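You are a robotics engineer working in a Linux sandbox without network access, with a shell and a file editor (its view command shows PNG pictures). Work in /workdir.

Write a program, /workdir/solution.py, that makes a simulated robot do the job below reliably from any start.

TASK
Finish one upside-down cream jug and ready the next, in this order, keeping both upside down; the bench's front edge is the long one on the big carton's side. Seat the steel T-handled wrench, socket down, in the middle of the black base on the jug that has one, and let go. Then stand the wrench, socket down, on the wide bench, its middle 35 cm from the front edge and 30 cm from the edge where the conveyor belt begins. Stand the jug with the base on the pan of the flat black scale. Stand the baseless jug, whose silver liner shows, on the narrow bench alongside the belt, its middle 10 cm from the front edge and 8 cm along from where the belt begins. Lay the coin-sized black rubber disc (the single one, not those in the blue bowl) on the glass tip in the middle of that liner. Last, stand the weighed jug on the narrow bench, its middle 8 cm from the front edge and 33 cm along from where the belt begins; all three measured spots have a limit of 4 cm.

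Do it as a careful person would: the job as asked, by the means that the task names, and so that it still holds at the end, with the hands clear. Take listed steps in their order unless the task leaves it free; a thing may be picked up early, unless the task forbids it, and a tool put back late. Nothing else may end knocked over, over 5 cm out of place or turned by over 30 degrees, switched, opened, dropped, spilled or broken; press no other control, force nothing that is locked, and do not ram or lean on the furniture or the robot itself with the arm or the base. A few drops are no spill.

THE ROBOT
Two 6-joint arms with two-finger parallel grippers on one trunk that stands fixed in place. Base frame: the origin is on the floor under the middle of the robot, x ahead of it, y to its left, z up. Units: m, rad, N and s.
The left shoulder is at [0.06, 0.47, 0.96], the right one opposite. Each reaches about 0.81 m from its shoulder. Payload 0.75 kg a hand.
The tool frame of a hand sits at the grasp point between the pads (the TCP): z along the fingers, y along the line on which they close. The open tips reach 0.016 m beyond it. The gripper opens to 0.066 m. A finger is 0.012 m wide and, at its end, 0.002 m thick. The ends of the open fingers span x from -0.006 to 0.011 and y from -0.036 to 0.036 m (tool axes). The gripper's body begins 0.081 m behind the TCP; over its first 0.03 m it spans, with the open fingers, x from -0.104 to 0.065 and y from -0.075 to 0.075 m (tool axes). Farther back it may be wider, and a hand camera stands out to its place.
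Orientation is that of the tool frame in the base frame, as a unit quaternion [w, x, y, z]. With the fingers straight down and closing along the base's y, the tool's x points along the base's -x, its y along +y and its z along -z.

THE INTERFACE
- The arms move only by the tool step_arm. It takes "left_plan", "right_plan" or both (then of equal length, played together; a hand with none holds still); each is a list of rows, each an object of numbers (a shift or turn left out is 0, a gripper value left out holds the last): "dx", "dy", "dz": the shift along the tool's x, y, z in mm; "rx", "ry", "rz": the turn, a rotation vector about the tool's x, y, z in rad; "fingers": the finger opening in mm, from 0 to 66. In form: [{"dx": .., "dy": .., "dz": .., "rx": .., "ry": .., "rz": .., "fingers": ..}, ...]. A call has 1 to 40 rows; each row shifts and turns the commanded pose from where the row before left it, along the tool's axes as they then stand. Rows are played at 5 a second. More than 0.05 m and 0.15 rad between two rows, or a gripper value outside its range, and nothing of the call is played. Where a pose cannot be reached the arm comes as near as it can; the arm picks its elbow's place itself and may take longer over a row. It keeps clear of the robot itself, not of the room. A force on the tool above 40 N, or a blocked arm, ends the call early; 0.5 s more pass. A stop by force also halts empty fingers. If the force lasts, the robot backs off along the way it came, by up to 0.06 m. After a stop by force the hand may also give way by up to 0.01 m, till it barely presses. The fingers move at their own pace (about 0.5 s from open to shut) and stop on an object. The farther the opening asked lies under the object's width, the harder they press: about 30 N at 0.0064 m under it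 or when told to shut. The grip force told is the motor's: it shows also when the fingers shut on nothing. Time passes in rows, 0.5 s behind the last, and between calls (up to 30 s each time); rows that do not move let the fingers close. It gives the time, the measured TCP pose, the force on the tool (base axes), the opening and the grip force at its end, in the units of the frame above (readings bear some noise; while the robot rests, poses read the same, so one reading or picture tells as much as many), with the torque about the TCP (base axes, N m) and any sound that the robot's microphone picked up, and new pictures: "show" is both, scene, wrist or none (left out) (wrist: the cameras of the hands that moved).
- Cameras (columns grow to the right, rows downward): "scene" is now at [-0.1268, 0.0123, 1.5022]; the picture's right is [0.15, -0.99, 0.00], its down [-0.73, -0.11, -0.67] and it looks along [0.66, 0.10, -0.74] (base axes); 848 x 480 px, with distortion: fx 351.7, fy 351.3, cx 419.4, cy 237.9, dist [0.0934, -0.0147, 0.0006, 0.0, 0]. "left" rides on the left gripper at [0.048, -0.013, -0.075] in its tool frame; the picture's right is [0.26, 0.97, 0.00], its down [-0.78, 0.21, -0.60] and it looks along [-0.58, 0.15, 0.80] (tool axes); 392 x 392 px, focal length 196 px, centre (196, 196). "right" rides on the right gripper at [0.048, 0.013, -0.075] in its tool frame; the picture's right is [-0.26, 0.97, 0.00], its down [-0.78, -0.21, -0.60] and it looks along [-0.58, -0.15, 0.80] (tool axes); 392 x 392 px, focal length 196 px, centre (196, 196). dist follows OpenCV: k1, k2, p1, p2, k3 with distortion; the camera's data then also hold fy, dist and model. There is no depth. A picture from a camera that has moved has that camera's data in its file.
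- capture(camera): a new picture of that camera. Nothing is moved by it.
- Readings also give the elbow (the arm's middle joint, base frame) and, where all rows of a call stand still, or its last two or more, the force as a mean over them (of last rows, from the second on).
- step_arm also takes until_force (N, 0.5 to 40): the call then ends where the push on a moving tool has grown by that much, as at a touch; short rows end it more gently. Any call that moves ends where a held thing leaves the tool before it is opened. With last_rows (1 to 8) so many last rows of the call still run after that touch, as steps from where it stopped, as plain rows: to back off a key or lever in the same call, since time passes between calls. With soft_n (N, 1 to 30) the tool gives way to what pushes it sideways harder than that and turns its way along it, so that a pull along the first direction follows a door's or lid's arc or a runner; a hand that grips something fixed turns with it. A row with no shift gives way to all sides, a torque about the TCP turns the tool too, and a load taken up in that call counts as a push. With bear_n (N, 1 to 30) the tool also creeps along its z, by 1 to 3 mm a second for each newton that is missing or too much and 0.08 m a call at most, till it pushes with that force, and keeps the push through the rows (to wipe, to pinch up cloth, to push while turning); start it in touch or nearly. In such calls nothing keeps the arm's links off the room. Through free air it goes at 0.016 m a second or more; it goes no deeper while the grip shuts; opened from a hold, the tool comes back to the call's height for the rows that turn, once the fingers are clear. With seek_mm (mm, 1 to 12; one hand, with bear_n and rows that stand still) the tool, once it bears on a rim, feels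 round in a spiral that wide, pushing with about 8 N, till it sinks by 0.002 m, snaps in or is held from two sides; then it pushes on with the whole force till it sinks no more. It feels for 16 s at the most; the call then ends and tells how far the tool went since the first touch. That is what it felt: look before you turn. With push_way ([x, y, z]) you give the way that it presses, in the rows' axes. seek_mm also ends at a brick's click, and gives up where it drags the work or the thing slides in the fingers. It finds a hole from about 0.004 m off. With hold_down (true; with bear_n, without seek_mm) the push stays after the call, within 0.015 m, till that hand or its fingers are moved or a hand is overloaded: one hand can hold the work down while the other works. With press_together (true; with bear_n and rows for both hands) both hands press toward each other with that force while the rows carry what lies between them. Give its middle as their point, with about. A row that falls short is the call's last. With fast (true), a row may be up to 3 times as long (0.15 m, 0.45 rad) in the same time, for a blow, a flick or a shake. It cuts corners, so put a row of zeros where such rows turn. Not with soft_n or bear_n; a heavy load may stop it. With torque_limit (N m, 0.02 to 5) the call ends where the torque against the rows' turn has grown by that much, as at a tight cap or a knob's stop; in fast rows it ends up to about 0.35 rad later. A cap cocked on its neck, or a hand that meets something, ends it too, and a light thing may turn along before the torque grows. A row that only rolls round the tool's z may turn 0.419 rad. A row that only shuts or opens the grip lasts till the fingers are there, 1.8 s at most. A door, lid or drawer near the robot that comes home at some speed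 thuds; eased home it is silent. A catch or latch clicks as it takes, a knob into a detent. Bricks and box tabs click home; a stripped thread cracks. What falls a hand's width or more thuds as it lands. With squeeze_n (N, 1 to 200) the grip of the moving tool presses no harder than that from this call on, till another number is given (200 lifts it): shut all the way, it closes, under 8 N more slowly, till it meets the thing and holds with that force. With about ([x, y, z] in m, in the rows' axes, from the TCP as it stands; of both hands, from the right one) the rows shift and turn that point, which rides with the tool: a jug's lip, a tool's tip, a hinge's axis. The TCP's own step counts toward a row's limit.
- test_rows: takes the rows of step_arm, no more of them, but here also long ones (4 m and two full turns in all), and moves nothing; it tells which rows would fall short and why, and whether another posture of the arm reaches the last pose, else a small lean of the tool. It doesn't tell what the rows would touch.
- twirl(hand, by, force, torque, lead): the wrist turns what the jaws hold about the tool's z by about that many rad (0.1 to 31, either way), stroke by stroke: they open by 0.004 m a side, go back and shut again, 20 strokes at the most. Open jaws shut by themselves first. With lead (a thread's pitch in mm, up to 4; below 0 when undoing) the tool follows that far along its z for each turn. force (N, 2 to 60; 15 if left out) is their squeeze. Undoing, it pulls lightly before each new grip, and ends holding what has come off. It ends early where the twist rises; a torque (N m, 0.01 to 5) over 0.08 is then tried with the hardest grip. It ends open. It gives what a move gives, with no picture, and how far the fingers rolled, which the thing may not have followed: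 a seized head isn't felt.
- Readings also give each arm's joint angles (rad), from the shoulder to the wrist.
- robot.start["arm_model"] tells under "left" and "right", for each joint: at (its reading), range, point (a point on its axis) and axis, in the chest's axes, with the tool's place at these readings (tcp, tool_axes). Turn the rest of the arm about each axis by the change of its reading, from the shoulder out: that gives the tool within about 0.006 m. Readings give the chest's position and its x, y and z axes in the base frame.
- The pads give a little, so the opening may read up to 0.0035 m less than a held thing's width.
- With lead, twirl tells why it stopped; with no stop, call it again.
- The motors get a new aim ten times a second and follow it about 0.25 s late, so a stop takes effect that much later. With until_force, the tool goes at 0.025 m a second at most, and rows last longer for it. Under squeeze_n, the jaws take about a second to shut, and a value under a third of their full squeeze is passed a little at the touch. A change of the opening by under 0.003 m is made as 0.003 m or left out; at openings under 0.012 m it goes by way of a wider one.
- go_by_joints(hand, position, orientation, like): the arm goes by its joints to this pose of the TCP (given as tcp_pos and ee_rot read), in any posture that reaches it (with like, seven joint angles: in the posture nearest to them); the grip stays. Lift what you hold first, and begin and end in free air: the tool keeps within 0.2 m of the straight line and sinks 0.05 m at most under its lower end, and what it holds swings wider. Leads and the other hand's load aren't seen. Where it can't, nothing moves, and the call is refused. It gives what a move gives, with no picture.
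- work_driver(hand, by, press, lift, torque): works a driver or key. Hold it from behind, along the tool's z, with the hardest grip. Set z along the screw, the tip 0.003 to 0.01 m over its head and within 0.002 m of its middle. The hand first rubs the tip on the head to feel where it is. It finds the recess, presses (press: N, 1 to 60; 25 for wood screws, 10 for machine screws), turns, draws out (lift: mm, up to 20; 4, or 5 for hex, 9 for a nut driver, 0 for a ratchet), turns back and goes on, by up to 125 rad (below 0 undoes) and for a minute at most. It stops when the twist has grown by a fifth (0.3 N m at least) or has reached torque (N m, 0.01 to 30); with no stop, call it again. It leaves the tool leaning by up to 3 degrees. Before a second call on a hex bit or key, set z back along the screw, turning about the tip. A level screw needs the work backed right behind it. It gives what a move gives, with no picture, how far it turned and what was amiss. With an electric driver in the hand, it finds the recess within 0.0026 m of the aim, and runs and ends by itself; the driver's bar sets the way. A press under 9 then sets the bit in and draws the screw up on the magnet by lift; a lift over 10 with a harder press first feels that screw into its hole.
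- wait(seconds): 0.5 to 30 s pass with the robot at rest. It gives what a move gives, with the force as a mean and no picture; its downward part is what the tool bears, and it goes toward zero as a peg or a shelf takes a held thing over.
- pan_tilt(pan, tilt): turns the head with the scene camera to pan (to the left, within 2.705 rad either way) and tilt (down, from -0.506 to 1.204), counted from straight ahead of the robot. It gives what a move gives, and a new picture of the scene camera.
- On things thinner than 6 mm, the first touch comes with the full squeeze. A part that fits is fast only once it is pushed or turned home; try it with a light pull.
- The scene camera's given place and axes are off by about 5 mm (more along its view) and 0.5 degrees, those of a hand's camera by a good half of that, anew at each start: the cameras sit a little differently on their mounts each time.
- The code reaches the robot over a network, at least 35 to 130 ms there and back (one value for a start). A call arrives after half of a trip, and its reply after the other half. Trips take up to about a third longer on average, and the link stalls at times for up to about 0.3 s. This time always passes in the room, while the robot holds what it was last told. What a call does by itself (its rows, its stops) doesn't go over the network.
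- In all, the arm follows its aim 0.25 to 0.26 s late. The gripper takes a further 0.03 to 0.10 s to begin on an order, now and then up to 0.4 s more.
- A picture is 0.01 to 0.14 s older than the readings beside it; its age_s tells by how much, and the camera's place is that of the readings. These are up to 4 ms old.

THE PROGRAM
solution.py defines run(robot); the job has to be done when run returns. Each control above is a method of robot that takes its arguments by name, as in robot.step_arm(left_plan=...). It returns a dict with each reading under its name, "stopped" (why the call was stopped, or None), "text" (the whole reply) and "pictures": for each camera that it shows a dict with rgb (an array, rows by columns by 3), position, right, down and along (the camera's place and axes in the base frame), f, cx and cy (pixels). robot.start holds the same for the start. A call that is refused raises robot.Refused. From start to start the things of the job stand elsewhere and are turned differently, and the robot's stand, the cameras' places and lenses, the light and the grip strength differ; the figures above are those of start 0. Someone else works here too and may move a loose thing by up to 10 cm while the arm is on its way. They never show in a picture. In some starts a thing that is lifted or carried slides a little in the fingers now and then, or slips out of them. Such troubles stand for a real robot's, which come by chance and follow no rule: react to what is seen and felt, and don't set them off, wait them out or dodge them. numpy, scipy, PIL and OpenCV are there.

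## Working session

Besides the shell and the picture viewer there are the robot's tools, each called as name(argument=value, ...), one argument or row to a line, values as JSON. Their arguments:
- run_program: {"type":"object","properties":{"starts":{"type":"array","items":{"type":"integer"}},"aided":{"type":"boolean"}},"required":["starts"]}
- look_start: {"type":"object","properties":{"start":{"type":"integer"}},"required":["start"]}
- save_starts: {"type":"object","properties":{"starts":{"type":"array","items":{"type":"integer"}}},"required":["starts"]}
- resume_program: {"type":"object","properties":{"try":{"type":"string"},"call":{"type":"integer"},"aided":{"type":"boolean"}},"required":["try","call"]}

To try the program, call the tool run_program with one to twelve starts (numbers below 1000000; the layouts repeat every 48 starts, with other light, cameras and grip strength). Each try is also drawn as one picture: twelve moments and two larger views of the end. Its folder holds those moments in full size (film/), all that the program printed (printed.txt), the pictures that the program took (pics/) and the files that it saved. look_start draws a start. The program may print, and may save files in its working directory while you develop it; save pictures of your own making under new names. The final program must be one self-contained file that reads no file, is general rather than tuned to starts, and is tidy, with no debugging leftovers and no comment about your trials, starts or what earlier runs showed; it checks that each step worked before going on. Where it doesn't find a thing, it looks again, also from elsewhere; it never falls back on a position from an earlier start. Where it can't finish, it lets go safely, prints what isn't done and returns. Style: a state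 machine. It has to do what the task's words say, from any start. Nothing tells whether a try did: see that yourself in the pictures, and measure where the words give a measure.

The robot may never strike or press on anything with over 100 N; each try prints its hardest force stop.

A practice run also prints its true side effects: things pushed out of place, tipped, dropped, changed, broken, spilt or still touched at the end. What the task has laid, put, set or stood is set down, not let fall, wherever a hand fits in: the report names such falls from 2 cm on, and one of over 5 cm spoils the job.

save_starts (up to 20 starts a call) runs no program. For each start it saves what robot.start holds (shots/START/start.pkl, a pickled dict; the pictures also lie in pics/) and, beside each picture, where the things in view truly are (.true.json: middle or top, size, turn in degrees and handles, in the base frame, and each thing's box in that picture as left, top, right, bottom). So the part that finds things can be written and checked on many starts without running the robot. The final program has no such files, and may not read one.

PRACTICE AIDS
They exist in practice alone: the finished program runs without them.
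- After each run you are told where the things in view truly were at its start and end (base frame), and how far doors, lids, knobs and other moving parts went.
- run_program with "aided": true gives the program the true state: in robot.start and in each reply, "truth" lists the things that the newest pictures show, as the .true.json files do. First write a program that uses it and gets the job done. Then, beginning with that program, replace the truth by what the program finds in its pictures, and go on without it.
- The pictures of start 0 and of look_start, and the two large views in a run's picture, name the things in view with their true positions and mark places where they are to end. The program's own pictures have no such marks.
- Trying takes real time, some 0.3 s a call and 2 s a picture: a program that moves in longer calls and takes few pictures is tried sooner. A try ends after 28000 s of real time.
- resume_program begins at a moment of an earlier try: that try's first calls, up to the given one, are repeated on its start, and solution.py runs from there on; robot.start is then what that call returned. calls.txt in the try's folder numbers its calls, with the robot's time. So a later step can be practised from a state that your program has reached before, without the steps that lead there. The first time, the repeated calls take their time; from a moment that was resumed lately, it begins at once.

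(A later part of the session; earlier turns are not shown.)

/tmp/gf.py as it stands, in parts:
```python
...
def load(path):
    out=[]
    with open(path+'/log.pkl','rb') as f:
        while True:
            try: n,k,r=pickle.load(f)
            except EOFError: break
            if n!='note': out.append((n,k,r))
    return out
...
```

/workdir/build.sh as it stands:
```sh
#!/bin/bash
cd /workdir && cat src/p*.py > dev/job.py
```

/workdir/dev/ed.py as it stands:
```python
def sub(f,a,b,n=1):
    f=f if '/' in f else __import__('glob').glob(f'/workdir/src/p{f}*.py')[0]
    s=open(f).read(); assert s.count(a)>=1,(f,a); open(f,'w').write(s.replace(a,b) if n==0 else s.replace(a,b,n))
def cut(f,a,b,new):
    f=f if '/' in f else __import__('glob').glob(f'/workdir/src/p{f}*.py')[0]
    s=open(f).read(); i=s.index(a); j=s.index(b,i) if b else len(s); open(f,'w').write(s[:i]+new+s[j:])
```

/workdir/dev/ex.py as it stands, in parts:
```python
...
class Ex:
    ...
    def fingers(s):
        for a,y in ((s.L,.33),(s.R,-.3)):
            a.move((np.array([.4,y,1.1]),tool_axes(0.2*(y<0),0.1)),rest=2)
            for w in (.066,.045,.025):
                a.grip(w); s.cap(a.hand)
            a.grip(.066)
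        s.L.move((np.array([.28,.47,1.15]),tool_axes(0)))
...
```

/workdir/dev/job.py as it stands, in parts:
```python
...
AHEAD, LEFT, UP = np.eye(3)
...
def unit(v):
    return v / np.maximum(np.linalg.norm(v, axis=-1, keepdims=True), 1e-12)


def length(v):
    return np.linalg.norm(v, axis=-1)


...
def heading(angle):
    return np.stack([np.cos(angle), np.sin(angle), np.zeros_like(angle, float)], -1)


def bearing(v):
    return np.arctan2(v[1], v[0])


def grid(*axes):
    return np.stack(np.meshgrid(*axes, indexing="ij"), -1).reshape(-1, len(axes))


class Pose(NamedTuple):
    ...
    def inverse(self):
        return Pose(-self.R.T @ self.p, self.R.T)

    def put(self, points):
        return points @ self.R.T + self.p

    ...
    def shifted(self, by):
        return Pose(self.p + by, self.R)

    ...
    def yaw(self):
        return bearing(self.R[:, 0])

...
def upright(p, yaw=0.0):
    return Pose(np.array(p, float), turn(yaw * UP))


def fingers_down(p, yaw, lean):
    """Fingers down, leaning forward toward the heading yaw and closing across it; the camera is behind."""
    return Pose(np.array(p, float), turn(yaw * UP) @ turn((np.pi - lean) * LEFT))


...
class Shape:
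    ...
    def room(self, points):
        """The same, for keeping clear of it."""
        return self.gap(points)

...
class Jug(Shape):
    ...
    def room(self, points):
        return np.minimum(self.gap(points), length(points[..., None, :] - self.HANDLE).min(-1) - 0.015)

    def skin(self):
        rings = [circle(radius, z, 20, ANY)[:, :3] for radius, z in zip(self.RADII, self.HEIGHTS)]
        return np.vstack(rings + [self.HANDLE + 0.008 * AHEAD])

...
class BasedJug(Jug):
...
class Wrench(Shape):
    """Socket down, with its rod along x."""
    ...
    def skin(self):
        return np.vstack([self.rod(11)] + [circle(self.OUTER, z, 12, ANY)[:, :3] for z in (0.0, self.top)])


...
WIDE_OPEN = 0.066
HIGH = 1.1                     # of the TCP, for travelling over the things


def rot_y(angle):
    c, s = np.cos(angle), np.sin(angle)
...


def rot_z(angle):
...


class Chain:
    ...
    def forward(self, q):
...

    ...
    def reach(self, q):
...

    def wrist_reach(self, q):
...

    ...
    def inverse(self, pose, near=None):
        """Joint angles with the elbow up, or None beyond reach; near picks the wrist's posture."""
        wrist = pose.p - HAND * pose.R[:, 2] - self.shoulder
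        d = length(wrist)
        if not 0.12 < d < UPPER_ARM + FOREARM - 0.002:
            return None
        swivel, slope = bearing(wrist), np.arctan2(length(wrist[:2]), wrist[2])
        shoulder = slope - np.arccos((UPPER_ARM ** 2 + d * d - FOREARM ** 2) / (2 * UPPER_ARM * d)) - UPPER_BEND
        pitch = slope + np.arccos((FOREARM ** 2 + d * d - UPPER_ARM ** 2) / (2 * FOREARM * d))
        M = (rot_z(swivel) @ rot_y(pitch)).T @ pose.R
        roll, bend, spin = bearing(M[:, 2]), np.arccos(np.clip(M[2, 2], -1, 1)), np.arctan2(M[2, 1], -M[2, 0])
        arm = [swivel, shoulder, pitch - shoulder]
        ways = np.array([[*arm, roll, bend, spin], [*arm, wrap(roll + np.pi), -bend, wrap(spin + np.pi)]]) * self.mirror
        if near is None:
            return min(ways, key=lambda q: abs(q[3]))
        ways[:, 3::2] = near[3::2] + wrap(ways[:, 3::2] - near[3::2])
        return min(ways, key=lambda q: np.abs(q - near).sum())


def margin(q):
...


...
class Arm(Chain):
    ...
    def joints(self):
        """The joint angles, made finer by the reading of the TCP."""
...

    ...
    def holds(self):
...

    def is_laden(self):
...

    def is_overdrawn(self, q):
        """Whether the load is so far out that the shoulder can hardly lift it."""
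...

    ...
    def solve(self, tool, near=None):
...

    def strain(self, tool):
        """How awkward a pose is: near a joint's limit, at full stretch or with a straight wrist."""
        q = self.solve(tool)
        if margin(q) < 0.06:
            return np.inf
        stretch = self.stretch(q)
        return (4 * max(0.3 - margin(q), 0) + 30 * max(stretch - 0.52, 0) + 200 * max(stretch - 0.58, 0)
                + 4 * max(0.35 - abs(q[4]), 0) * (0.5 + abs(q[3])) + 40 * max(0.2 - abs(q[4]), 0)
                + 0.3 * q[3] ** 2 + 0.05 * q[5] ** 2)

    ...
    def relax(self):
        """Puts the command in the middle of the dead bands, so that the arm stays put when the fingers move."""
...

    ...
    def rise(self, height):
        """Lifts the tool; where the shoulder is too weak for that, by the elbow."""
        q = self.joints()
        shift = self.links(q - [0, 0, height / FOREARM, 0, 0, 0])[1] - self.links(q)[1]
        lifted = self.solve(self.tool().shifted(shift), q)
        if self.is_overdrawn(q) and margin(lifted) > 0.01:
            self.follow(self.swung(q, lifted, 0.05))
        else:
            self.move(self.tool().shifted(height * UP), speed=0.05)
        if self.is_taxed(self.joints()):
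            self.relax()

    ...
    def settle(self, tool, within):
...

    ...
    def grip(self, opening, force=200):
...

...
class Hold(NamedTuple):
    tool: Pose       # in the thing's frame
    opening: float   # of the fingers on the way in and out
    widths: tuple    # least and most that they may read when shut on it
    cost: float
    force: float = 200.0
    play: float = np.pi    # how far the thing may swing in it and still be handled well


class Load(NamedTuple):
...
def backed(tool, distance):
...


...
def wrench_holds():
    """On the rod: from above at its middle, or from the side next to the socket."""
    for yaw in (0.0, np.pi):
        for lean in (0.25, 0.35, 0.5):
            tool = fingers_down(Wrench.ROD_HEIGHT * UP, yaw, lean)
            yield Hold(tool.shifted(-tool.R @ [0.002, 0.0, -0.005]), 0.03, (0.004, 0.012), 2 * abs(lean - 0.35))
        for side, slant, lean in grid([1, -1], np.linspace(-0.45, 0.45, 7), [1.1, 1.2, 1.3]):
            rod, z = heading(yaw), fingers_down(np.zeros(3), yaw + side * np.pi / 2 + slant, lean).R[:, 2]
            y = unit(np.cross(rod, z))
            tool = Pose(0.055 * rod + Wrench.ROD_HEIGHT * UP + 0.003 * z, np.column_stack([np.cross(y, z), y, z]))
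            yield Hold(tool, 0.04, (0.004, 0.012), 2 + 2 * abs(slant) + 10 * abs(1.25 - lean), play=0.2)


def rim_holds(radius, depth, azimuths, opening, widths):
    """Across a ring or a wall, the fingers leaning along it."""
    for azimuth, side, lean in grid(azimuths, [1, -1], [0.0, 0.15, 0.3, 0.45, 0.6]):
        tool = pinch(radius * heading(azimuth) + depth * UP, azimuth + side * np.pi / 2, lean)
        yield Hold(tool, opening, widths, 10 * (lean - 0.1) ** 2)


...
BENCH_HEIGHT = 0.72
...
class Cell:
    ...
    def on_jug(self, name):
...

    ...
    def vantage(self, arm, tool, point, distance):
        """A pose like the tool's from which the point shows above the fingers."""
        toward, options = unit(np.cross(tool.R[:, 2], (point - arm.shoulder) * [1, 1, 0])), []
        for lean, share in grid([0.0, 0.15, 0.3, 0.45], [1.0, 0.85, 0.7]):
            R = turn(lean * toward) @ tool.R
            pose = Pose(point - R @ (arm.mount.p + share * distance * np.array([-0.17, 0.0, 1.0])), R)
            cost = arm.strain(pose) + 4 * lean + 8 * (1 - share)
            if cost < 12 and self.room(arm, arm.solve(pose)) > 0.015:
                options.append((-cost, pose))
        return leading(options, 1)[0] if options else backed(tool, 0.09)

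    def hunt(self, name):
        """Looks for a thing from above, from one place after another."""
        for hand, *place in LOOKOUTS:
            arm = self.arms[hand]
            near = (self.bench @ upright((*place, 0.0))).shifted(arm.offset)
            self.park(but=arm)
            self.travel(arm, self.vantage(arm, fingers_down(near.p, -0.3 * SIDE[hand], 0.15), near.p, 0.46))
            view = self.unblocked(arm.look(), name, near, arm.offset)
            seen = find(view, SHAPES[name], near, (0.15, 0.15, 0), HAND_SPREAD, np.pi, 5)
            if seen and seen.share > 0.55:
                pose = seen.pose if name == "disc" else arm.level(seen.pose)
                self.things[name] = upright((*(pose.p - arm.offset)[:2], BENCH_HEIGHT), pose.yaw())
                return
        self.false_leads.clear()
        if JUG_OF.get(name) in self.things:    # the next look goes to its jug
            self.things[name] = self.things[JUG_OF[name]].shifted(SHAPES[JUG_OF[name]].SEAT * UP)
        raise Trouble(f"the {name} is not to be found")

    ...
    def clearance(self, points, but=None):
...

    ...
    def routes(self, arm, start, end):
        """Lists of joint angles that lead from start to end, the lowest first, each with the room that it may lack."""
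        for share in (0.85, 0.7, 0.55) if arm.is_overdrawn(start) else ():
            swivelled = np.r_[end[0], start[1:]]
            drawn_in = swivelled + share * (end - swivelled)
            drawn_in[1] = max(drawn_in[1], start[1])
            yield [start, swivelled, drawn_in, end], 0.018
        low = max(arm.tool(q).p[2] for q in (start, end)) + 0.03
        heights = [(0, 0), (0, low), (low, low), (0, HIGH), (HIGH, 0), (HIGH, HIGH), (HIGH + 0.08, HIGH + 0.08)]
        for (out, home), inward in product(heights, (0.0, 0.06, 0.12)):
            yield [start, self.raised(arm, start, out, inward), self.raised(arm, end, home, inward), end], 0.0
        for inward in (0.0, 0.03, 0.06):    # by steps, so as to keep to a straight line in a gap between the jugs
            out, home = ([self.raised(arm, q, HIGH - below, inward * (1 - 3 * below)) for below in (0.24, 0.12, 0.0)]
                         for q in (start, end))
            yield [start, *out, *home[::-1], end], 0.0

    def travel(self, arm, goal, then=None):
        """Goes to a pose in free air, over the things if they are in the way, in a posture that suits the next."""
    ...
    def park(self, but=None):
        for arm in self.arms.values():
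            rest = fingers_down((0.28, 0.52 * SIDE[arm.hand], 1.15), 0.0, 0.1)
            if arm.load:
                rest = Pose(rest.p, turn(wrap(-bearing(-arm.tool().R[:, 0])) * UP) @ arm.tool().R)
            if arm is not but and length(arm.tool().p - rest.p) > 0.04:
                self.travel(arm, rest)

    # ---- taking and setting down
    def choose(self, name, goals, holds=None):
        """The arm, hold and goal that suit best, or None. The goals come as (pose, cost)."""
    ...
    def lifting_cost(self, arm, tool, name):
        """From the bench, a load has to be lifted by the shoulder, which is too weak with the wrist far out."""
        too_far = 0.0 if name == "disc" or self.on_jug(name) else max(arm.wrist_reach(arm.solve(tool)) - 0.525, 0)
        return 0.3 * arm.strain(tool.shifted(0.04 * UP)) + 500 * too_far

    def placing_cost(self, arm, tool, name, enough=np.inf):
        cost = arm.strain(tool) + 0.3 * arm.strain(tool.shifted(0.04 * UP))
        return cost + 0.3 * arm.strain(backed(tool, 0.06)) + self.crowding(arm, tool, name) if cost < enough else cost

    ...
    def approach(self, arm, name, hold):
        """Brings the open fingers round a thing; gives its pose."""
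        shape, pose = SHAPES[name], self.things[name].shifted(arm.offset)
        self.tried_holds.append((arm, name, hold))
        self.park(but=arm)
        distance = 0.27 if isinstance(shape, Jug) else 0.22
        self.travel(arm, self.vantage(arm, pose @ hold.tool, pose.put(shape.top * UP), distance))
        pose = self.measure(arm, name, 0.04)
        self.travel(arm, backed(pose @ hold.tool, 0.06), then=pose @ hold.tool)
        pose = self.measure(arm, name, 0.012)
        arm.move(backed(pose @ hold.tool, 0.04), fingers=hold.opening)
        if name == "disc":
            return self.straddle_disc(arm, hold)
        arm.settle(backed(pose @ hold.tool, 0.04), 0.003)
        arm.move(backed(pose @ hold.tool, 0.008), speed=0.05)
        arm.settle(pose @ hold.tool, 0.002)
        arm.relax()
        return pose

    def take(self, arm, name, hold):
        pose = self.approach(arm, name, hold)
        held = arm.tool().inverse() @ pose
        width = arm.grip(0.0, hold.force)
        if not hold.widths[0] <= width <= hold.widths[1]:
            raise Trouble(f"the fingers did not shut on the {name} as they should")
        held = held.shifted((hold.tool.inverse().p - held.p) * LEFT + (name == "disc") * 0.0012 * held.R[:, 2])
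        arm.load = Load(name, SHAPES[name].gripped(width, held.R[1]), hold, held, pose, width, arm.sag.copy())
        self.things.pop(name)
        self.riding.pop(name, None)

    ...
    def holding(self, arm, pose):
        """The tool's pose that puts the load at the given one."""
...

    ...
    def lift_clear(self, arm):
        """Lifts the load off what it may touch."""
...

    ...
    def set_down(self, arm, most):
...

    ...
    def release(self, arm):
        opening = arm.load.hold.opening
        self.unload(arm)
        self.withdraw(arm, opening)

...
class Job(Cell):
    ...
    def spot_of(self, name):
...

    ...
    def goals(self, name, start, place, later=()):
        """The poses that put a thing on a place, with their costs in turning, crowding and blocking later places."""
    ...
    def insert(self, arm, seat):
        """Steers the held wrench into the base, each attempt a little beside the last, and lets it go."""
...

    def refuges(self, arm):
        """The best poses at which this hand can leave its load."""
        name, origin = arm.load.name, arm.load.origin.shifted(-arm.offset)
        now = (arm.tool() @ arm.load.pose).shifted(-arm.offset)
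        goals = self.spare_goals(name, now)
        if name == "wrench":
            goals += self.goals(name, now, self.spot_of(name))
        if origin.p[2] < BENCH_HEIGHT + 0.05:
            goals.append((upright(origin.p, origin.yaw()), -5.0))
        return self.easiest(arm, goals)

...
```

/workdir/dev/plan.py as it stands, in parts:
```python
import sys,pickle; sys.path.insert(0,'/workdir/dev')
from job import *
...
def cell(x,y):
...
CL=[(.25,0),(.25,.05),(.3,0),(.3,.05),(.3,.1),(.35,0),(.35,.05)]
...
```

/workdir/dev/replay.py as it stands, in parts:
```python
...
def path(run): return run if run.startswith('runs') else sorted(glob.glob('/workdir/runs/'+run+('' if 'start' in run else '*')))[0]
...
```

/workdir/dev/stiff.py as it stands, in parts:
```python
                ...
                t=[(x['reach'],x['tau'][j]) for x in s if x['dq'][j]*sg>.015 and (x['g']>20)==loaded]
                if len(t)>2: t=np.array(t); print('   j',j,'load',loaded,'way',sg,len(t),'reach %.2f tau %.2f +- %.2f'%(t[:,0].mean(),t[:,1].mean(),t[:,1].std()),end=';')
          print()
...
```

```bash
cd /workdir; cp -r src src_bak_1420; grep -h "find H" runs/03[2-9]*/out.txt runs/04*/out.txt | grep -v NONE | awk '{print $4, $5}' | awk -F'[ /]' '{print $1, int($3/25)*25}' | sort -k1,1 -k2n | uniq -c | awk '{printf "%s %s:%s; ", $2,$3,$1}'; echo; grep -n "least_count\|def has_colour" -A1 src/p1*.py | head -40
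PYTHONPATH=dev python3 - <<'EOF'
from ed import *
sub('3','''        M = (rot_z(swivel) @ rot_y(pitch)).T @ pose.R
        roll, bend, spin = bearing(M[:, 2]), np.arccos(np.clip(M[2, 2], -1, 1)), np.arctan2(M[2, 1], -M[2, 0])
        arm = [swivel, shoulder, pitch - shoulder]
        ways''','''        return self.oriented(np.array([swivel, shoulder, pitch - shoulder]) * self.mirror[:3], pose.R, near)

    def oriented(self, q, R, near=None):
        """The first three of these joint angles, and those of the wrist that then give the tool the axes R."""
        arm = q[:3] * self.mirror[:3]
        M = (rot_z(arm[0]) @ rot_y(arm[1] + arm[2])).T @ R
        roll, bend, spin = bearing(M[:, 2]), np.arccos(np.clip(M[2, 2], -1, 1)), np.arctan2(M[2, 1], -M[2, 0])
        ways''')
sub('3','''        lifted = self.solve(self.tool().shifted(shift), q)
        if self.is_overdrawn(q) and margin(lifted) > 0.01:''','''        lifted = self.solve(self.tool().shifted(shift), q)
        is_steep = shift[2] > 0.9 * length(shift)
        if self.is_overdrawn(q) and (is_steep or self.wrist_reach(q) > LIFTING_REACH) and margin(lifted) > 0.01:''')
sub('3','''HIGH = 1.1                     # of the TCP, for travelling over the things
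''','''HIGH = 1.1                     # of the TCP, for travelling over the things
LIFTING_REACH = 0.53           # of the wrist; farther out, the shoulder is too weak to lift a load
''')
sub('4','''    play: float = np.pi    # how far the thing may swing in it and still be handled well
''','''    play: float = np.pi    # how far the thing may swing in it and still be handled well
    parting: float = 0.0   # how much wider the fingers open on the way out
''')
sub('4','''    opening: float   # of the fingers on the way in and out''','''    opening: float   # of the fingers on the way in''')
cut('4','''        for side, slant, lean in grid([1, -1], np.linspace(-0.45''','''

def rim_holds''','''        for side, slant, lean in grid([1, -1], np.linspace(-0.45, 0.45, 7), [1.15, 1.25, 1.35]):
            rod, z = heading(yaw), fingers_down(np.zeros(3), yaw + side * np.pi / 2 + slant, lean).R[:, 2]
            y = unit(np.cross(rod, z))
            tool = Pose(0.055 * rod + Wrench.ROD_HEIGHT * UP + 0.008 * z, np.column_stack([np.cross(y, z), y, z]))
            yield Hold(tool, 0.04, (0.002, 0.0085), 2 + 2 * abs(slant) + 25 * (1.35 - lean), play=0.2, parting=0.018)
''')
sub('4','''    """On the rod: from above at its middle, or from the side next to the socket."""''','''    """On the rod: from above at its middle, or next to the socket and nearly level, so that it does not swing round."""''')
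cut('5','''        for share in (0.85, 0.7, 0.55) if arm.is_overdrawn(start)''','''        low = max(''','''        if arm.is_overdrawn(start) or (arm.is_laden() and start[4] * end[4] < 0):
            swivelled, R = np.r_[end[0], start[1:]], arm.forward(end).R
            for share in (0.85, 0.7, 0.55):    # the wrist bends over first, so that the load stays level as it sinks
                drawn_in = swivelled + share * (end - swivelled)
                drawn_in[1] = max(drawn_in[1], start[1])
                yield [start, swivelled, arm.oriented(swivelled, R, end), arm.oriented(drawn_in, R, end), end], 0.018
''')
cut('5','''        too_far = 0.0 if name''','''
    def placing_cost''','''        beyond = -1.0 if name == "disc" or self.on_jug(name) else arm.wrist_reach(arm.solve(tool)) - LIFTING_REACH
        return 0.3 * arm.strain(tool.shifted(0.04 * UP)) + 100 * max(beyond + 0.03, 0) + 500 * max(beyond, 0)
''')
sub('5','''        width = arm.grip(0.0, hold.force)
        if not hold''','''        width = arm.grip(0.0, hold.force)
        if name == "wrench" and width > hold.widths[1]:    # only the fingers' tips have got it
            arm.grip(hold.opening)
            arm.settle(backed(arm.tool(), -0.012), 0.002)
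            arm.relax()
            width = arm.grip(0.0, hold.force)
        if not hold''')
sub('5','''        opening = arm.load.hold.opening
''','''        opening = arm.load.hold.opening + arm.load.hold.parting
''')
sub('5','''            if seen and seen.share > 0.55:
                pose = seen.pose if''','''            if seen and seen.share > 0.55 and (name == "disc" or seen.count > 110):
                pose = seen.pose if''')
sub('6','''        for arm in self.arms.values():
            if arm.holds():
                self.lift_clear(arm)
''','''        for arm in self.arms.values():
            if arm.holds() and self.is_stranded(arm):
                with suppress(Trouble):
                    self.set_down(arm, 0.08)
            if arm.holds():
                self.lift_clear(arm)
''')
sub('6','''    def refuges(self, arm):''','''    def is_stranded(self, arm):
        """Whether the load hangs low over free bench, too far out to be carried off."""
        pose = (arm.tool() @ arm.load.pose).shifted(-arm.offset)
        below = upright((*pose.p[:2], BENCH_HEIGHT), pose.yaw())
        return (arm.is_overdrawn(arm.joints()) and pose.p[2] < BENCH_HEIGHT + 0.08
                and self.clearance(below.put(arm.load.shape.skin())) > 0.005)

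    def refuges(self, arm):''')
EOF
./build.sh; awk 'length>120' dev/job.py; cat dev/ed.py; ./py dev/plan.py | grep -v 'based \|baseless\|disc'
```

```text
BasedJug 50:33; BasedJug 75:172; BasedJug 100:162; BasedJug 125:3; BasedJug 150:20; BasedJug 175:102; BasedJug 200:78; BasedJug 225:25; BasedJug 250:4; BaselessJug 50:56; BaselessJug 75:194; BaselessJug 100:119; BaselessJug 125:136; BaselessJug 150:61; BaselessJug 175:11; BaselessJug 200:1; Disc 0:1; Disc 25:61; Disc 50:47; Disc 75:162; Scale 50:22; Scale 75:14; Wrench 25:5; Wrench 75:3; Wrench 100:5; Wrench 125:9; Wrench 150:17; Wrench 175:50; Wrench 200:3; Wrench 225:12; Wrench 250:33; Wrench 275:18; Wrench 300:1; WrenchedJug 100:10; WrenchedJug 125:31; WrenchedJug 150:29; WrenchedJug 175:26; WrenchedJug 200:9; WrenchedJug 225:6; 
76:    least_count = 35           # of such points
77-    held_share = 0.58          # the same share, when it is seen in the fingers
--
107:    def has_colour(self, view, pose):
108-        return True
--
220:    def has_colour(self, view, pose):
221-        return self.darkness(view, pose) > 0.4
--
248:    def has_colour(self, view, pose):
249-        return self.darkness(view, pose) < 0.9
--
307:    def has_colour(self, view, pose):
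308-        return True
--
314:    least_share, least_count = 0.7, 12
315-    swings, slide = np.linspace(-0.6, 0.6, 11), 0.004
--
365:    def has_colour(self, view, pose):
366-        """Black and not green, with brighter things all round it."""
def sub(f,a,b,n=1):
    f=f if '/' in f else __import__('glob').glob(f'/workdir/src/p{f}*.py')[0]
    s=open(f).read(); assert s.count(a)>=1,(f,a); open(f,'w').write(s.replace(a,b) if n==0 else s.replace(a,b,n))
def cut(f,a,b,new):
    f=f if '/' in f else __import__('glob').glob(f'/workdir/src/p{f}*.py')[0]
    s=open(f).read(); i=s.index(a); j=s.index(b,i) if b else len(s); open(f,'w').write(s[:i]+new+s[j:])
0.25 0
  wrench   right [ 22.  12. 139.  20.  16. -40.] s 0.265 r 0.31 -> [50. -0. 98. -4. 69. 18.] s 0.441 r 0.40
  wrench   left  [ 59.  35.  74. -69. -16. 159.] s 0.518 r 0.70 -> [ 11.  49. 112.  -4. -58.  95.] s 0.386 r 0.56
0.25 0.05
  wrench   right [ 31.  15. 135.  11.  17. -22.] s 0.287 r 0.34 -> [55.  7. 88. -6. 71. 23.] s 0.473 r 0.44
  wrench   left  [ 55.  28.  87. -59. -21. 147.] s 0.477 r 0.65 -> [ 12.  48. 117.  14. -62.  90.] s 0.368 r 0.54
0.3 0
  wrench   right [ 19.  18. 129.  17.  21. -41.] s 0.312 r 0.36 -> [44.  6. 90. -3. 70. 12.] s 0.469 r 0.44
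  wrench   left  [51. 44. 57. 85. 31.  4.] s 0.557 r 0.72 -> [ 13.  51. 104.   7. -53.  93.] s 0.420 r 0.59
0.3 0.05
  wrench   right [ 27.  20. 125.  11.  22. -27.] s 0.331 r 0.38 -> [49. 13. 80. -4. 73. 17.] s 0.499 r 0.47
  wrench   left  [  73.   35.   74.   78.  -24. -163.] s 0.517 r 0.69 -> [ 16.  52. 102.  -3. -52. -90.] s 0.424 r 0.60
0.3 0.1
  wrench   right [ 34.  22. 123.  13.  15. -23.] s 0.338 r 0.41 -> [54. 18. 75. -8. 69. 23.] s 0.515 r 0.51
  wrench   left  [ 50.  25.  92. -49. -20. 135.] s 0.460 r 0.64 -> [ -0.  52. 103.  -7. -52.  95.] s 0.422 r 0.60
0.35 0
  wrench   right [ 15.  22. 122.  29.  20. -56.] s 0.343 r 0.40 -> [40. 10. 86. -3. 64.  8.] s 0.481 r 0.48
  wrench   left  [50. 49. 48. 75. 24. 15.] s 0.575 r 0.75 -> [ 15.  56.  89.  23. -45.  81.] s 0.471 r 0.64
0.35 0.05
  wrench   right [ 22.  24. 119.  22.  20. -41.] s 0.359 r 0.42 -> [45. 17. 76. -4. 67. 13.] s 0.510 r 0.51
  wrench   left  [ 70.  41.  63. -90.  30.   3.] s 0.545 r 0.71 -> [ 11.  55.  92. -19. -46. -84.] s 0.460 r 0.63
```

```bash
cd /workdir; grep "find H Wrench " runs/0[2-4]*/out.txt | grep -v NONE | awk '{split($6,a,"/"); if (a[2]<150) print}' | cut -c6-150; grep -c "find H Wrench NONE" runs/0[2-4]*/out.txt | grep -v ':0'; grep -n "def dense" -A5 src/p1*.py
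```

```text
024_start12/out.txt:  #46 find H Wrench 0.57/109 [ 453.  -176.1  949.6] yaw 43.5 tilt [0.2 1.2] d [ 14.1  -1.4 -14.5]
024_start12/out.txt:  #50 find H Wrench 0.59/144 [ 440.8 -174.   956.4] yaw 40.1 tilt [-0.9  1.2] d [-12.6   3.4   4.7]
024_start2/out.txt:  #84 find H Wrench 0.65/130 [ 447.5 -115.7  950.9] yaw 33.6 tilt [ 4.6 -2.8] d [ 12.6  -7.8 -13.4]
024_start2/out.txt:  #117 find H Wrench 0.63/129 [ 414.1 -134.1  961. ] yaw 30.3 tilt [-2.5  0.7] d [-18.5 -14.8   9.2]
024_start2/out.txt:  #144 find H Wrench 0.61/107 [ 432.7 -131.4  947.4] yaw 36.8 tilt [-0.6 -1.2] d [12.1 -5.4 -6.1]
024_start2/out.txt:  #146 find H Wrench 0.71/146 [ 430.7 -133.   951.3] yaw 32.2 tilt [ 3.1 -0. ] d [ 1.1 -6.3  6.6]
024_start2/out.txt:  #168 find H Wrench 0.58/64 [ 467.4 -127.   961.7] yaw 30.5 tilt [-0.  -0.3] d [37.1  8.1 10.5]
024_start2/out.txt:  #170 find H Wrench 0.59/110 [ 453.4 -126.2  958.3] yaw 33.2 tilt [ 1.5 -0.6] d [-14.   -0.7  -2.7]
024_start4/out.txt:  #65 find H Wrench 0.53/113 [ 388.5 -124.2  959.7] yaw 40.5 tilt [-3.5  1.2] d [10.8  8.3 -4.4]
024_start4/out.txt:  #68 find H Wrench 0.60/137 [ 390.1 -119.7  961.3] yaw 41.4 tilt [0.  1.7] d [ 0.9 -2.9  6.5]
026_start12/out.txt:  #288 find H Wrench 0.54/99 [ 463.  -487.7  712.9] yaw -9.8 tilt [ 4.  -3.9] d [ 8.6 43.3 -8.4]
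026_start12/out.txt:  #307 find H Wrench 0.51/54 [629.5 -99.6 705. ] yaw -91.9 tilt [-2.3  5.3] d [-10.4  42.5   4. ]
026_start12/out.txt:  #321 find H Wrench 0.49/41 [ 653.1 -353.6  711.5] yaw -89.4 tilt [-1.6  0.3] d [  97.3 -130.7    6.2]
026_start12/out.txt:  #325 find H Wrench 0.54/36 [ 607.3 -469.2  702.3] yaw 43.0 tilt [ 1.9 -0. ] d [ 73.3 -70.2  -3. ]
026_start12/out.txt:  #358 find H Wrench 0.45/64 [714.2 -85.7 679.1] yaw -81.3 tilt [-2.1 -2. ] d [ 84.1  10.9 -26.2]
026_start12/out.txt:  #373 find H Wrench 0.55/83 [ 563.7 -502.   687.7] yaw -89.4 tilt [-0.4 -0.9] d [ -53.5 -113.3   11.8]
026_start2/out.txt:  #2144 find H Wrench 0.74/140 [ 403.4 -269.4  708. ] yaw 1.2 tilt [-4.3  2.5] d [-18.7  11.4  -9.2]
026_start2/out.txt:  #2146 find H Wrench 0.78/145 [ 410.1 -264.8  714.7] yaw 0.9 tilt [-0.8  0.1] d [ 1.7 -3.2 -5.1]
026_start2/out.txt:  #2244 find H Wrench 0.56/42 [ 486.4 -505.2  726.5] yaw -65.9 tilt [-1.4 -0.2] d [-48.2 -91.1  11.8]
026_start2/out.txt:  #2257 find H Wrench 0.54/36 [ 524.1 -515.9  712.9] yaw -89.4 tilt [ 1.1 -1.9] d [ -12.3 -104.4   -1.8]
026_start2/out.txt:  #2270 find H Wrench 0.47/73 [ 475.5 -431.   730.4] yaw 7.5 tilt [3.3 1.4] d [39.  31.2 15.6]
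026_start2/out.txt:  #2284 find H Wrench 0.54/40 [ 428.5 -503.9  721.1] yaw -16.5 tilt [-1. -0.] d [-146.4 -118.1   -4.6]
026_start2/out.txt:  #2296 find H Wrench 0.51/107 [ 465.7 -418.   742.8] yaw 13.0 tilt [4.9 2.7] d [-26.9  23.8  16.9]
026_start2/out.txt:  #2305 find H Wrench 0.51/98 [ 477.5 -425.9  747.6] yaw 3.0 tilt [3.4 0.5] d [ 19.8 -13.6  15.7]
026_start2/out.txt:  #2314 find H Wrench 0.54/80 [ 477.5 -443.3  763.4] yaw 14.8 tilt [-6.3  2.7] d [ 25.4 -10.3  16.8]
026_start2/out.txt:  #2316 find H Wrench 0.48/86 [ 480.2 -428.3  785.1] yaw 11.9 tilt [ 1.8 -0.3] d [-2.5  1.5  7. ]
026_start6/out.txt:  #1151 find H Wrench 0.77/73 [ 377.6 -624.7  714.2] yaw 49.0 tilt [-2.6  1. ] d [-121.4 -141.1   -6.6]
026_start6/out.txt:  #1164 find H Wrench 0.55/44 [ 487.5 -446.9  708.8] yaw -24.8 tilt [-3.5  1.8] d [ -30.6 -142.3  -12.1]
026_start6/out.txt:  #1168 find H Wrench 0.65/68 [ 384.2 -607.9  709.1] yaw 13.6 tilt [-1.1 -0.4] d [-116.3 -125.8  -11.7]
026_start6/out.txt:  #1170 find H Wrench 0.52/111 [ 381.1 -639.1  700.1] yaw 12.8 tilt [-0.5 -4.6] d [ -5.4 -38.5 -20.9]
026_start6/out.txt:  #1177 find H Wrench 0.56/115 [ 375.9 -617.7  718.6] yaw 24.7 tilt [4.7 1.3] d [27.3 24.5 19.9]
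026_start6/out.txt:  #1186 find H Wrench 0.52/136 [ 356.1 -646.7  723.9] yaw 26.1 tilt [ 4.6 -4. ] d [-25.1 -28.9  16.5]
026_start6/out.txt:  #1203 find H Wrench 0.57/134 [ 342.8 -664.6  726. ] yaw 17.3 tilt [-2.2 -4.8] d [-11.8  -7.1   8.8]
026_start6/out.txt:  #1218 find H Wrench 0.55/120 [ 374.5 -613.   739.1] yaw -91.5 tilt [3.7 1.9] d [-28.9 -17.6   8.5]
026_start6/out.txt:  #1236 find H Wrench 0.56/60 [ 548.1 -439.9  762. ] yaw -80.0 tilt [ 1.1 -0.3] d [ 98.8 112.2  20.5]
026_start6/out.txt:  #1238 find H Wrench 0.52/116 [ 508.6 -484.1  750.2] yaw -74.3 tilt [5.1 4.7] d [-32.7 -42.6   8.1]
026_start6/out.txt:  #1240 find H Wrench 0.48/140 [ 502.2 -489.   742.3] yaw -73.9 tilt [ 0.6 -0. ] d [-11.8  -1.5  -8.9]
026_start6/out.txt:  #1256 find H Wrench 0.62/63 [ 416.7 -547.4  737.8] yaw 47.7 tilt [-1.3 -1.4] d [  -9.6 -130.1   -4.5]
032_start5/out.txt:  #84 find H Wrench 0.86/133 [597.9 319.8 712.4] yaw 3.8 tilt [-1.   1.3] d [-42.5 -19.7  -6. ]
038_start20/out.txt:  #16 find H Wrench 0.66/137 [ 441.7 -290.1  710.3] yaw 43.6 tilt [ 0.3 -4.8] d [-10.2   7.6  -9.8]
038_start20/out.txt:  #461 find H Wrench 0.72/138 [669.5 392.1 714.7] yaw 126.3 tilt [-0.9  4.1] d [-5.8 25.9 -9.1]
039_start50/out.txt:  #13 find H Wrench 0.60/130 [ 438.7 -294.9  717.2] yaw 45.2 tilt [-2.3 -0.3] d [-6.   4.3 -2.8]
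040_start50/out.txt:  #13 find H Wrench 0.60/132 [ 438.4 -294.8  717. ] yaw 45.3 tilt [-2.5  0.1] d [-5.9  4.8 -3.1]
040_start50/out.txt:  #77 find H Wrench 0.80/94 [719.3 254.1 727.2] yaw -38.7 tilt [-0.  -3.3] d [ 22.  -25.6   9.4]
040_start55/out.txt:  #114 find H Wrench 0.45/81 [686.4 388.7 723. ] yaw 83.1 tilt [-0.3  0.3] d [79.3 74.5  3.6]
040_start55/out.txt:  #129 find H Wrench 0.46/35 [ 589.6 -189.   725.5] yaw 88.9 tilt [0.3 1. ] d [ 92.6 -72.1   2.2]
040_start55/out.txt:  #131 find H Wrench 0.79/79 [ 380.1 -624.7  716. ] yaw 14.4 tilt [-2.3  0. ] d [-116.8 -145.1   -7.3]
040_start55/out.txt:  #133 find H Wrench 0.56/127 [ 379.3 -636.5  711.4] yaw 7.0 tilt [-0.9  2.6] d [  1.7 -26.3 -11.9]
040_start55/out.txt:  #143 find H Wrench 0.53/117 [ 376.5 -631.7  712.4] yaw 25.8 tilt [ 0.4 -2.6] d [ 6.3  6.6 -2.5]
040_start55/out.txt:  #153 find H Wrench 0.48/112 [ 360.2 -644.3  696.8] yaw 23.3 tilt [-0.1  5.2] d [ -1.4 -11.6 -12.9]
040_start55/out.txt:  #161 find H Wrench 0.51/102 [ 386.4 -631.8  681.1] yaw 7.9 tilt [ 4.  -1.6] d [ 14.9   7.8 -18.5]
040_start55/out.txt:  #181 find H Wrench 0.50/121 [ 364.4 -623.6  698.3] yaw 25.0 tilt [-6.9 -4.6] d [-12.1   0.6  17. ]
040_start55/out.txt:  #195 find H Wrench 0.59/132 [ 377.5 -608.6  687.4] yaw 26.8 tilt [-0.2 -3. ] d [ 21.6  -5.7 -13.3]
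040_start55/out.txt:  #197 find H Wrench 0.45/128 [ 387.1 -618.2  688.3] yaw 26.3 tilt [-0.3 -0.2] d [12.1 -8.3  2.6]
040_start55/out.txt:  #218 find H Wrench 0.60/40 [ 465.2 -495.   685.1] yaw -56.3 tilt [1.7 1.1] d [-72.    7.2  -3.2]
040_start55/out.txt:  #233 find H Wrench 0.56/35 [ 495.6 -471.8  687.8] yaw -31.7 tilt [-0.1 -1.2] d [ -64.5 -147.7   -0.6]
040_start55/out.txt:  #235 find H Wrench 0.53/104 [ 479.3 -485.8  698.6] yaw -29.7 tilt [2.6 0. ] d [ -8.5 -17.2  10.3]
040_start55/out.txt:  #237 find H Wrench 0.48/126 [ 481.9 -477.3  709.3] yaw -28.6 tilt [0.7 0.3] d [ 5.8 10.1  7.8]
040_start55/out.txt:  #255 find H Wrench 0.49/45 [ 430.7 -470.7  697.7] yaw -18.6 tilt [-0.8  0.7] d [-121.8 -139.1  -11.6]
040_start55/out.txt:  #259 find H Wrench 0.55/44 [ 480.5 -523.8  721.4] yaw -47.5 tilt [0.1 2.3] d [-49.9 -13.2  12.1]
runs/024_start12/out.txt:11
runs/024_start2/out.txt:5
runs/024_start4/out.txt:1
runs/026_start12/out.txt:9
runs/026_start2/out.txt:13
runs/026_start6/out.txt:11
runs/040_start55/out.txt:25
85:    def dense(self, count, eye):
86-        """The number of points on a line: more of them from close by, where only a part is in view."""
87-        return int(count * np.clip(0.3 / length(eye - self.top * UP), 1, 2.5))
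88-
89-    def round_outline(self, eye):
90-        return NO_OUTLINE
```

```bash
cd /workdir; PYTHONPATH=dev python3 - <<'EOF'
from ed import *
sub('5','''(name == "disc" or seen.count > 110)''','''(name != "wrench" or seen.count > 100)''')
sub('3','''            return min(ways, key=lambda q: abs(q[3]))''','''            return min(ways, key=lambda way: abs(way[3]) + 0.35 * abs(way[5]))''')
sub('3','''        return min(ways, key=lambda q: np.abs(q - near).sum())''','''        return min(ways, key=lambda way: np.abs(way - near).sum())''')
EOF
./build.sh; ./py dev/plan.py | grep -v 'based \|baseless\|disc\|wrench   right'
cat > /tmp/rr.py <<'EOF'
import sys; sys.path.insert(0,'/workdir/dev')
from plan import *
for x,y in CL:
    J=cell(x,y); W=J.things['wrench']=J.things['based']@upright(BasedJug.SEAT*UP,np.pi/4+np.pi/2)
    arm,h,g=J.choose('wrench',J.goals('wrench',W,J.spot_of('wrench')))
    T=W@h.tool; V=J.vantage(arm,T,W.put(.06*UP),.22); qv=arm.solve(V); qb=arm.solve(backed(T,.06),arm.solve(T)); q=arm.solve(T.shifted(.028*UP),arm.solve(T))
    print(x,y,'z',T.R[:,2].round(2).tolist(),'vant',np.degrees(qv),'back',np.degrees(qb),'take',np.degrees(arm.solve(T)))
    J.things.pop('wrench'); arm.load=Load('wrench',Wrench(),h,h.tool.inverse(),W,.006,arm.sag)
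    arm.joints=lambda:q
    def swing(path,**k):
        up=np.array([(arm.tool(p)@arm.load.pose).R[2,2] for p in path]); zs=np.array([arm.tool(p).R[2,2] for p in path])
        print('   rows',len(path),'max tilt %.0f'%np.degrees(np.arccos(up.min())),'z_up %.2f %.2f'%(zs.min(),zs.max()),'room %.3f'%min(J.room(arm,p) for p in path[3:-3]),'straight rows',sum(abs(p[4])<.17 for p in path),np.degrees(path[-1]), 'reach %.2f'%max(arm.reach(p) for p in path))
    arm.swing=swing
    J.travel(arm,J.holding(arm,g.shifted(.04*UP)),then=J.holding(arm,g))
EOF
./py /tmp/rr.py
```

```text
0.25 0
  wrench   left  [56. 37. 70. 96. 27. -8.] s 0.528 r 0.70 -> [ 15.  48. 115.   8. -61.  94.] s 0.374 r 0.54
0.25 0.05
  wrench   left  [ 55.  28.  87. -59. -21. 147.] s 0.477 r 0.65 -> [ 12.  48. 117.  14. -62.  90.] s 0.368 r 0.54
0.3 0
  wrench   left  [54. 41. 63. 92. 20. -3.] s 0.545 r 0.72 -> [ 10.  53. 100.  -6. -50.  97.] s 0.432 r 0.61
0.3 0.05
  wrench   left  [48. 36. 73. 95. 34. -9.] s 0.520 r 0.68 -> [  6.  51. 106.  -2. -54.  97.] s 0.412 r 0.58
0.3 0.1
  wrench   left  [ 77.  32.  80. -94.  44.  12.] s 0.501 r 0.64 -> [  9.  50. 108.  -9. -56. -93.] s 0.400 r 0.57
0.35 0
  wrench   left  [50. 49. 48. 75. 24. 15.] s 0.575 r 0.75 -> [ 15.  56.  89.  23. -45.  81.] s 0.471 r 0.64
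0.35 0.05
  wrench   left  [46. 40. 66. 92. 27. -5.] s 0.539 r 0.71 -> [  9.  55.  92.  14. -46.  86.] s 0.461 r 0.63Traceback (most recent call last):
  File "/tmp/rr.py", line 6, in <module>
    T=W@h.tool; V=J.vantage(arm,T,W.put(.06*UP),.22); qv=arm.solve(V); qb=arm.solve(backed(T,.06),arm.solve(T)); q=arm.solve(T.shifted(.028*UP),arm.solve(T))
                  ~~~~~~~~~^^^^^^^^^^^^^^^^^^^^^^^^^
  File "/workdir/dev/job.py", line 1389, in vantage
    pose = Pose(point - R @ (arm.mount.p + share * distance * np.array([-0.17, 0.0, 1.0])), R)
                             ^^^^^^^^^^^
AttributeError: 'NoneType' object has no attribute 'p'
```

```bash
cd /workdir; PYTHONPATH=dev python3 - <<'EOF'
from ed import *
sub('3','''    def strain(self, tool):
        """How awkward a pose is: near a joint's limit, at full stretch or with a straight wrist."""
        q = self.solve(tool)''','''    def strain(self, tool, near=None):
        """How awkward a pose is: near a joint's limit, at full stretch or with a straight wrist."""
        q = self.solve(tool, near)''')
sub('5','''        """A pose like the tool's from which the point shows above the fingers."""
        toward, options = unit(np.cross(tool.R[:, 2], (point - arm.shoulder) * [1, 1, 0])), []''','''        """A pose like the tool's, with the wrist bent the same way, from which the point shows above the fingers."""
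        toward, options = unit(np.cross(tool.R[:, 2], (point - arm.shoulder) * [1, 1, 0])), []
        like = arm.solve(tool)''')
sub('5','''            cost = arm.strain(pose) + 4 * lean + 8 * (1 - share)
            if cost < 12 and self.room(arm, arm.solve(pose)) > 0.015:''','''            cost = arm.strain(pose, like) + 4 * lean + 8 * (1 - share)
            if cost < 12 and self.room(arm, arm.solve(pose, like)) > 0.015:''')
sub('5','''pose.put(shape.top * UP), distance))
''','''pose.put(shape.top * UP), distance), then=pose @ hold.tool)
''')
EOF
./build.sh; grep -n "vantage(" dev/job.py | cut -c1-150
sed -i 's/    T=W@h.tool;/    arm.mount=Pose(np.array([.048,-.013,-.075]),np.eye(3)); T=W@h.tool;/; s/qv=arm.solve(V)/qv=arm.solve(V,arm.solve(T))/' /tmp/rr.py; ./py /tmp/rr.py
```

```text
1384:    def vantage(self, arm, tool, point, distance):
1402:            self.travel(arm, self.vantage(arm, fingers_down(near.p, -0.3 * SIDE[hand], 0.15), near.p, 0.46))
1577:        self.travel(arm, self.vantage(arm, pose @ hold.tool, pose.put(shape.top * UP), distance), then=pose @ hold.tool)
1955:        self.travel(arm, self.vantage(arm, tool, jug.put(Jug.top * UP), 0.25), then=tool)
1993:            self.travel(arm, self.vantage(arm, above, point + arm.offset, 0.18 if name == "disc" else 0.21))
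0.25 0 z [0.12, -0.97, -0.22] vant [ 52.  13. 108. 116.  33. -32.] back [ 52.  27.  86. 104.  31. -17.] take [56. 37. 70. 96. 27. -8.]
   rows 46 max tilt 7 z_up -0.30 -0.22 room 0.020 straight rows 7 [ 15.  41. 118.   9. -56.  93.] reach 0.71
0.25 0.05 z [0.27, -0.94, -0.22] vant [ 55.   3. 122. -43. -28. 129.] back [ 53.  17. 101. -56. -26. 142.] take [ 55.  28.  87. -59. -21. 147.]
   rows 56 max tilt 9 z_up -0.25 -0.06 room 0.020 straight rows 0 [ 12.  40. 119.  15. -58.  89.] reach 0.66
0.3 0 z [0.27, -0.94, -0.22] vant [ 53.  14. 106. 127.  26. -41.] back [ 52.  29.  82. 107.  23. -20.] take [54. 41. 63. 92. 20. -3.]
   rows 43 max tilt 5 z_up -0.28 -0.22 room 0.020 straight rows 8 [ 10.  46. 103.  -6. -46.  97.] reach 0.73
0.3 0.05 z [0.12, -0.97, -0.22] vant [ 42.  13. 108. 106.  42. -26.] back [ 44.  26.  87.  99.  39. -15.] take [48. 36. 73. 95. 34. -9.]
   rows 58 max tilt 17 z_up -0.49 -0.22 room 0.020 straight rows 13 [  6.  44. 108.  -2. -50.  97.] reach 0.70
0.3 0.1 z [0.83, -0.51, -0.22] vant [ 86.  10. 106. -94.  53.  18.] back [ 82.  24.  91. -94.  49.  16.] take [ 77.  32.  80. -94.  44.  12.]
   rows 55 max tilt 9 z_up -0.37 -0.22 room 0.020 straight rows 6 [  9.  43. 111.  -9. -52. -92.] reach 0.68
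0.35 0 z [0.27, -0.94, -0.22] vant [ 48.  19.  98. 115.  29. -30.] back [47. 36. 70. 94. 26. -7.] take [50. 49. 48. 75. 24. 15.]
   rows 57 max tilt 12 z_up -0.42 -0.21 room 0.020 straight rows 4 [ 15.  50.  92.  24. -42.  79.] reach 0.75
0.35 0.05 z [0.27, -0.94, -0.22] vant [ 43.  14. 107. 114.  34. -32.] back [ 43.  29.  83. 101.  31. -17.] take [46. 40. 66. 92. 27. -5.]
   rows 45 max tilt 5 z_up -0.29 -0.19 room 0.020 straight rows 4 [  9.  49.  95.  15. -42.  85.] reach 0.72
```

```bash
cd /workdir; PYTHONPATH=dev python3 - <<'EOF'
from ed import *
cut('5','''        if arm.is_overdrawn(start) or (arm.is_laden()''','''        low = max(''','''        bends_over = bool(start[4] * end[4] < 0)
        for share in (0.85, 0.7, 0.55) if arm.is_overdrawn(start) or (arm.is_laden() and bends_over) else ():
            swivelled = np.r_[end[0], start[1:]]
            drawn_in = swivelled + share * (end - swivelled)
            drawn_in[1] = max(drawn_in[1], start[1])
            drawn_in = arm.oriented(drawn_in, arm.forward(end).R, end)
            straight = [np.r_[swivelled[:3], q[3], 0.0, q[5]] for q in (start, drawn_in)]    # keeps the load level
            yield [start, swivelled, *straight * bends_over, drawn_in, end], 0.018
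''')
EOF
./build.sh; awk 'length>120' dev/job.py; ./py /tmp/rr.py
```

```text
0.25 0 z [0.12, -0.97, -0.22] vant [ 52.  13. 108. 116.  33. -32.] back [ 52.  27.  86. 104.  31. -17.] take [56. 37. 70. 96. 27. -8.]
   rows 61 max tilt 6 z_up -0.23 -0.22 room 0.020 straight rows 23 [ 15.  41. 118.   9. -56.  93.] reach 0.71
0.25 0.05 z [0.27, -0.94, -0.22] vant [ 55.   3. 122. -43. -28. 129.] back [ 53.  17. 101. -56. -26. 142.] take [ 55.  28.  87. -59. -21. 147.]
   rows 37 max tilt 9 z_up -0.22 -0.15 room 0.020 straight rows 0 [ 12.  40. 119.  15. -58.  89.] reach 0.65
0.3 0 z [0.27, -0.94, -0.22] vant [ 53.  14. 106. 127.  26. -41.] back [ 52.  29.  82. 107.  23. -20.] take [54. 41. 63. 92. 20. -3.]
   rows 59 max tilt 5 z_up -0.22 -0.17 room 0.020 straight rows 23 [ 10.  46. 103.  -6. -46.  97.] reach 0.73
0.3 0.05 z [0.12, -0.97, -0.22] vant [ 42.  13. 108. 106.  42. -26.] back [ 44.  26.  87.  99.  39. -15.] take [48. 36. 73. 95. 34. -9.]
   rows 60 max tilt 8 z_up -0.25 -0.22 room 0.020 straight rows 24 [  6.  44. 108.  -2. -50.  97.] reach 0.70
0.3 0.1 z [0.83, -0.51, -0.22] vant [ 86.  10. 106. -94.  53.  18.] back [ 82.  24.  91. -94.  49.  16.] take [ 77.  32.  80. -94.  44.  12.]
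   rows 71 max tilt 13 z_up -0.30 -0.22 room 0.020 straight rows 24 [  9.  43. 111.  -9. -52. -92.] reach 0.68
0.35 0 z [0.27, -0.94, -0.22] vant [ 48.  19.  98. 115.  29. -30.] back [47. 36. 70. 94. 26. -7.] take [50. 49. 48. 75. 24. 15.]
   rows 51 max tilt 13 z_up -0.22 -0.04 room 0.020 straight rows 17 [ 15.  50.  92.  24. -42.  79.] reach 0.76
0.35 0.05 z [0.27, -0.94, -0.22] vant [ 43.  14. 107. 114.  34. -32.] back [ 43.  29.  83. 101.  31. -17.] take [46. 40. 66. 92. 27. -5.]
   rows 51 max tilt 6 z_up -0.22 -0.19 room 0.020 straight rows 20 [  9.  49.  95.  15. -42.  85.] reach 0.72
```

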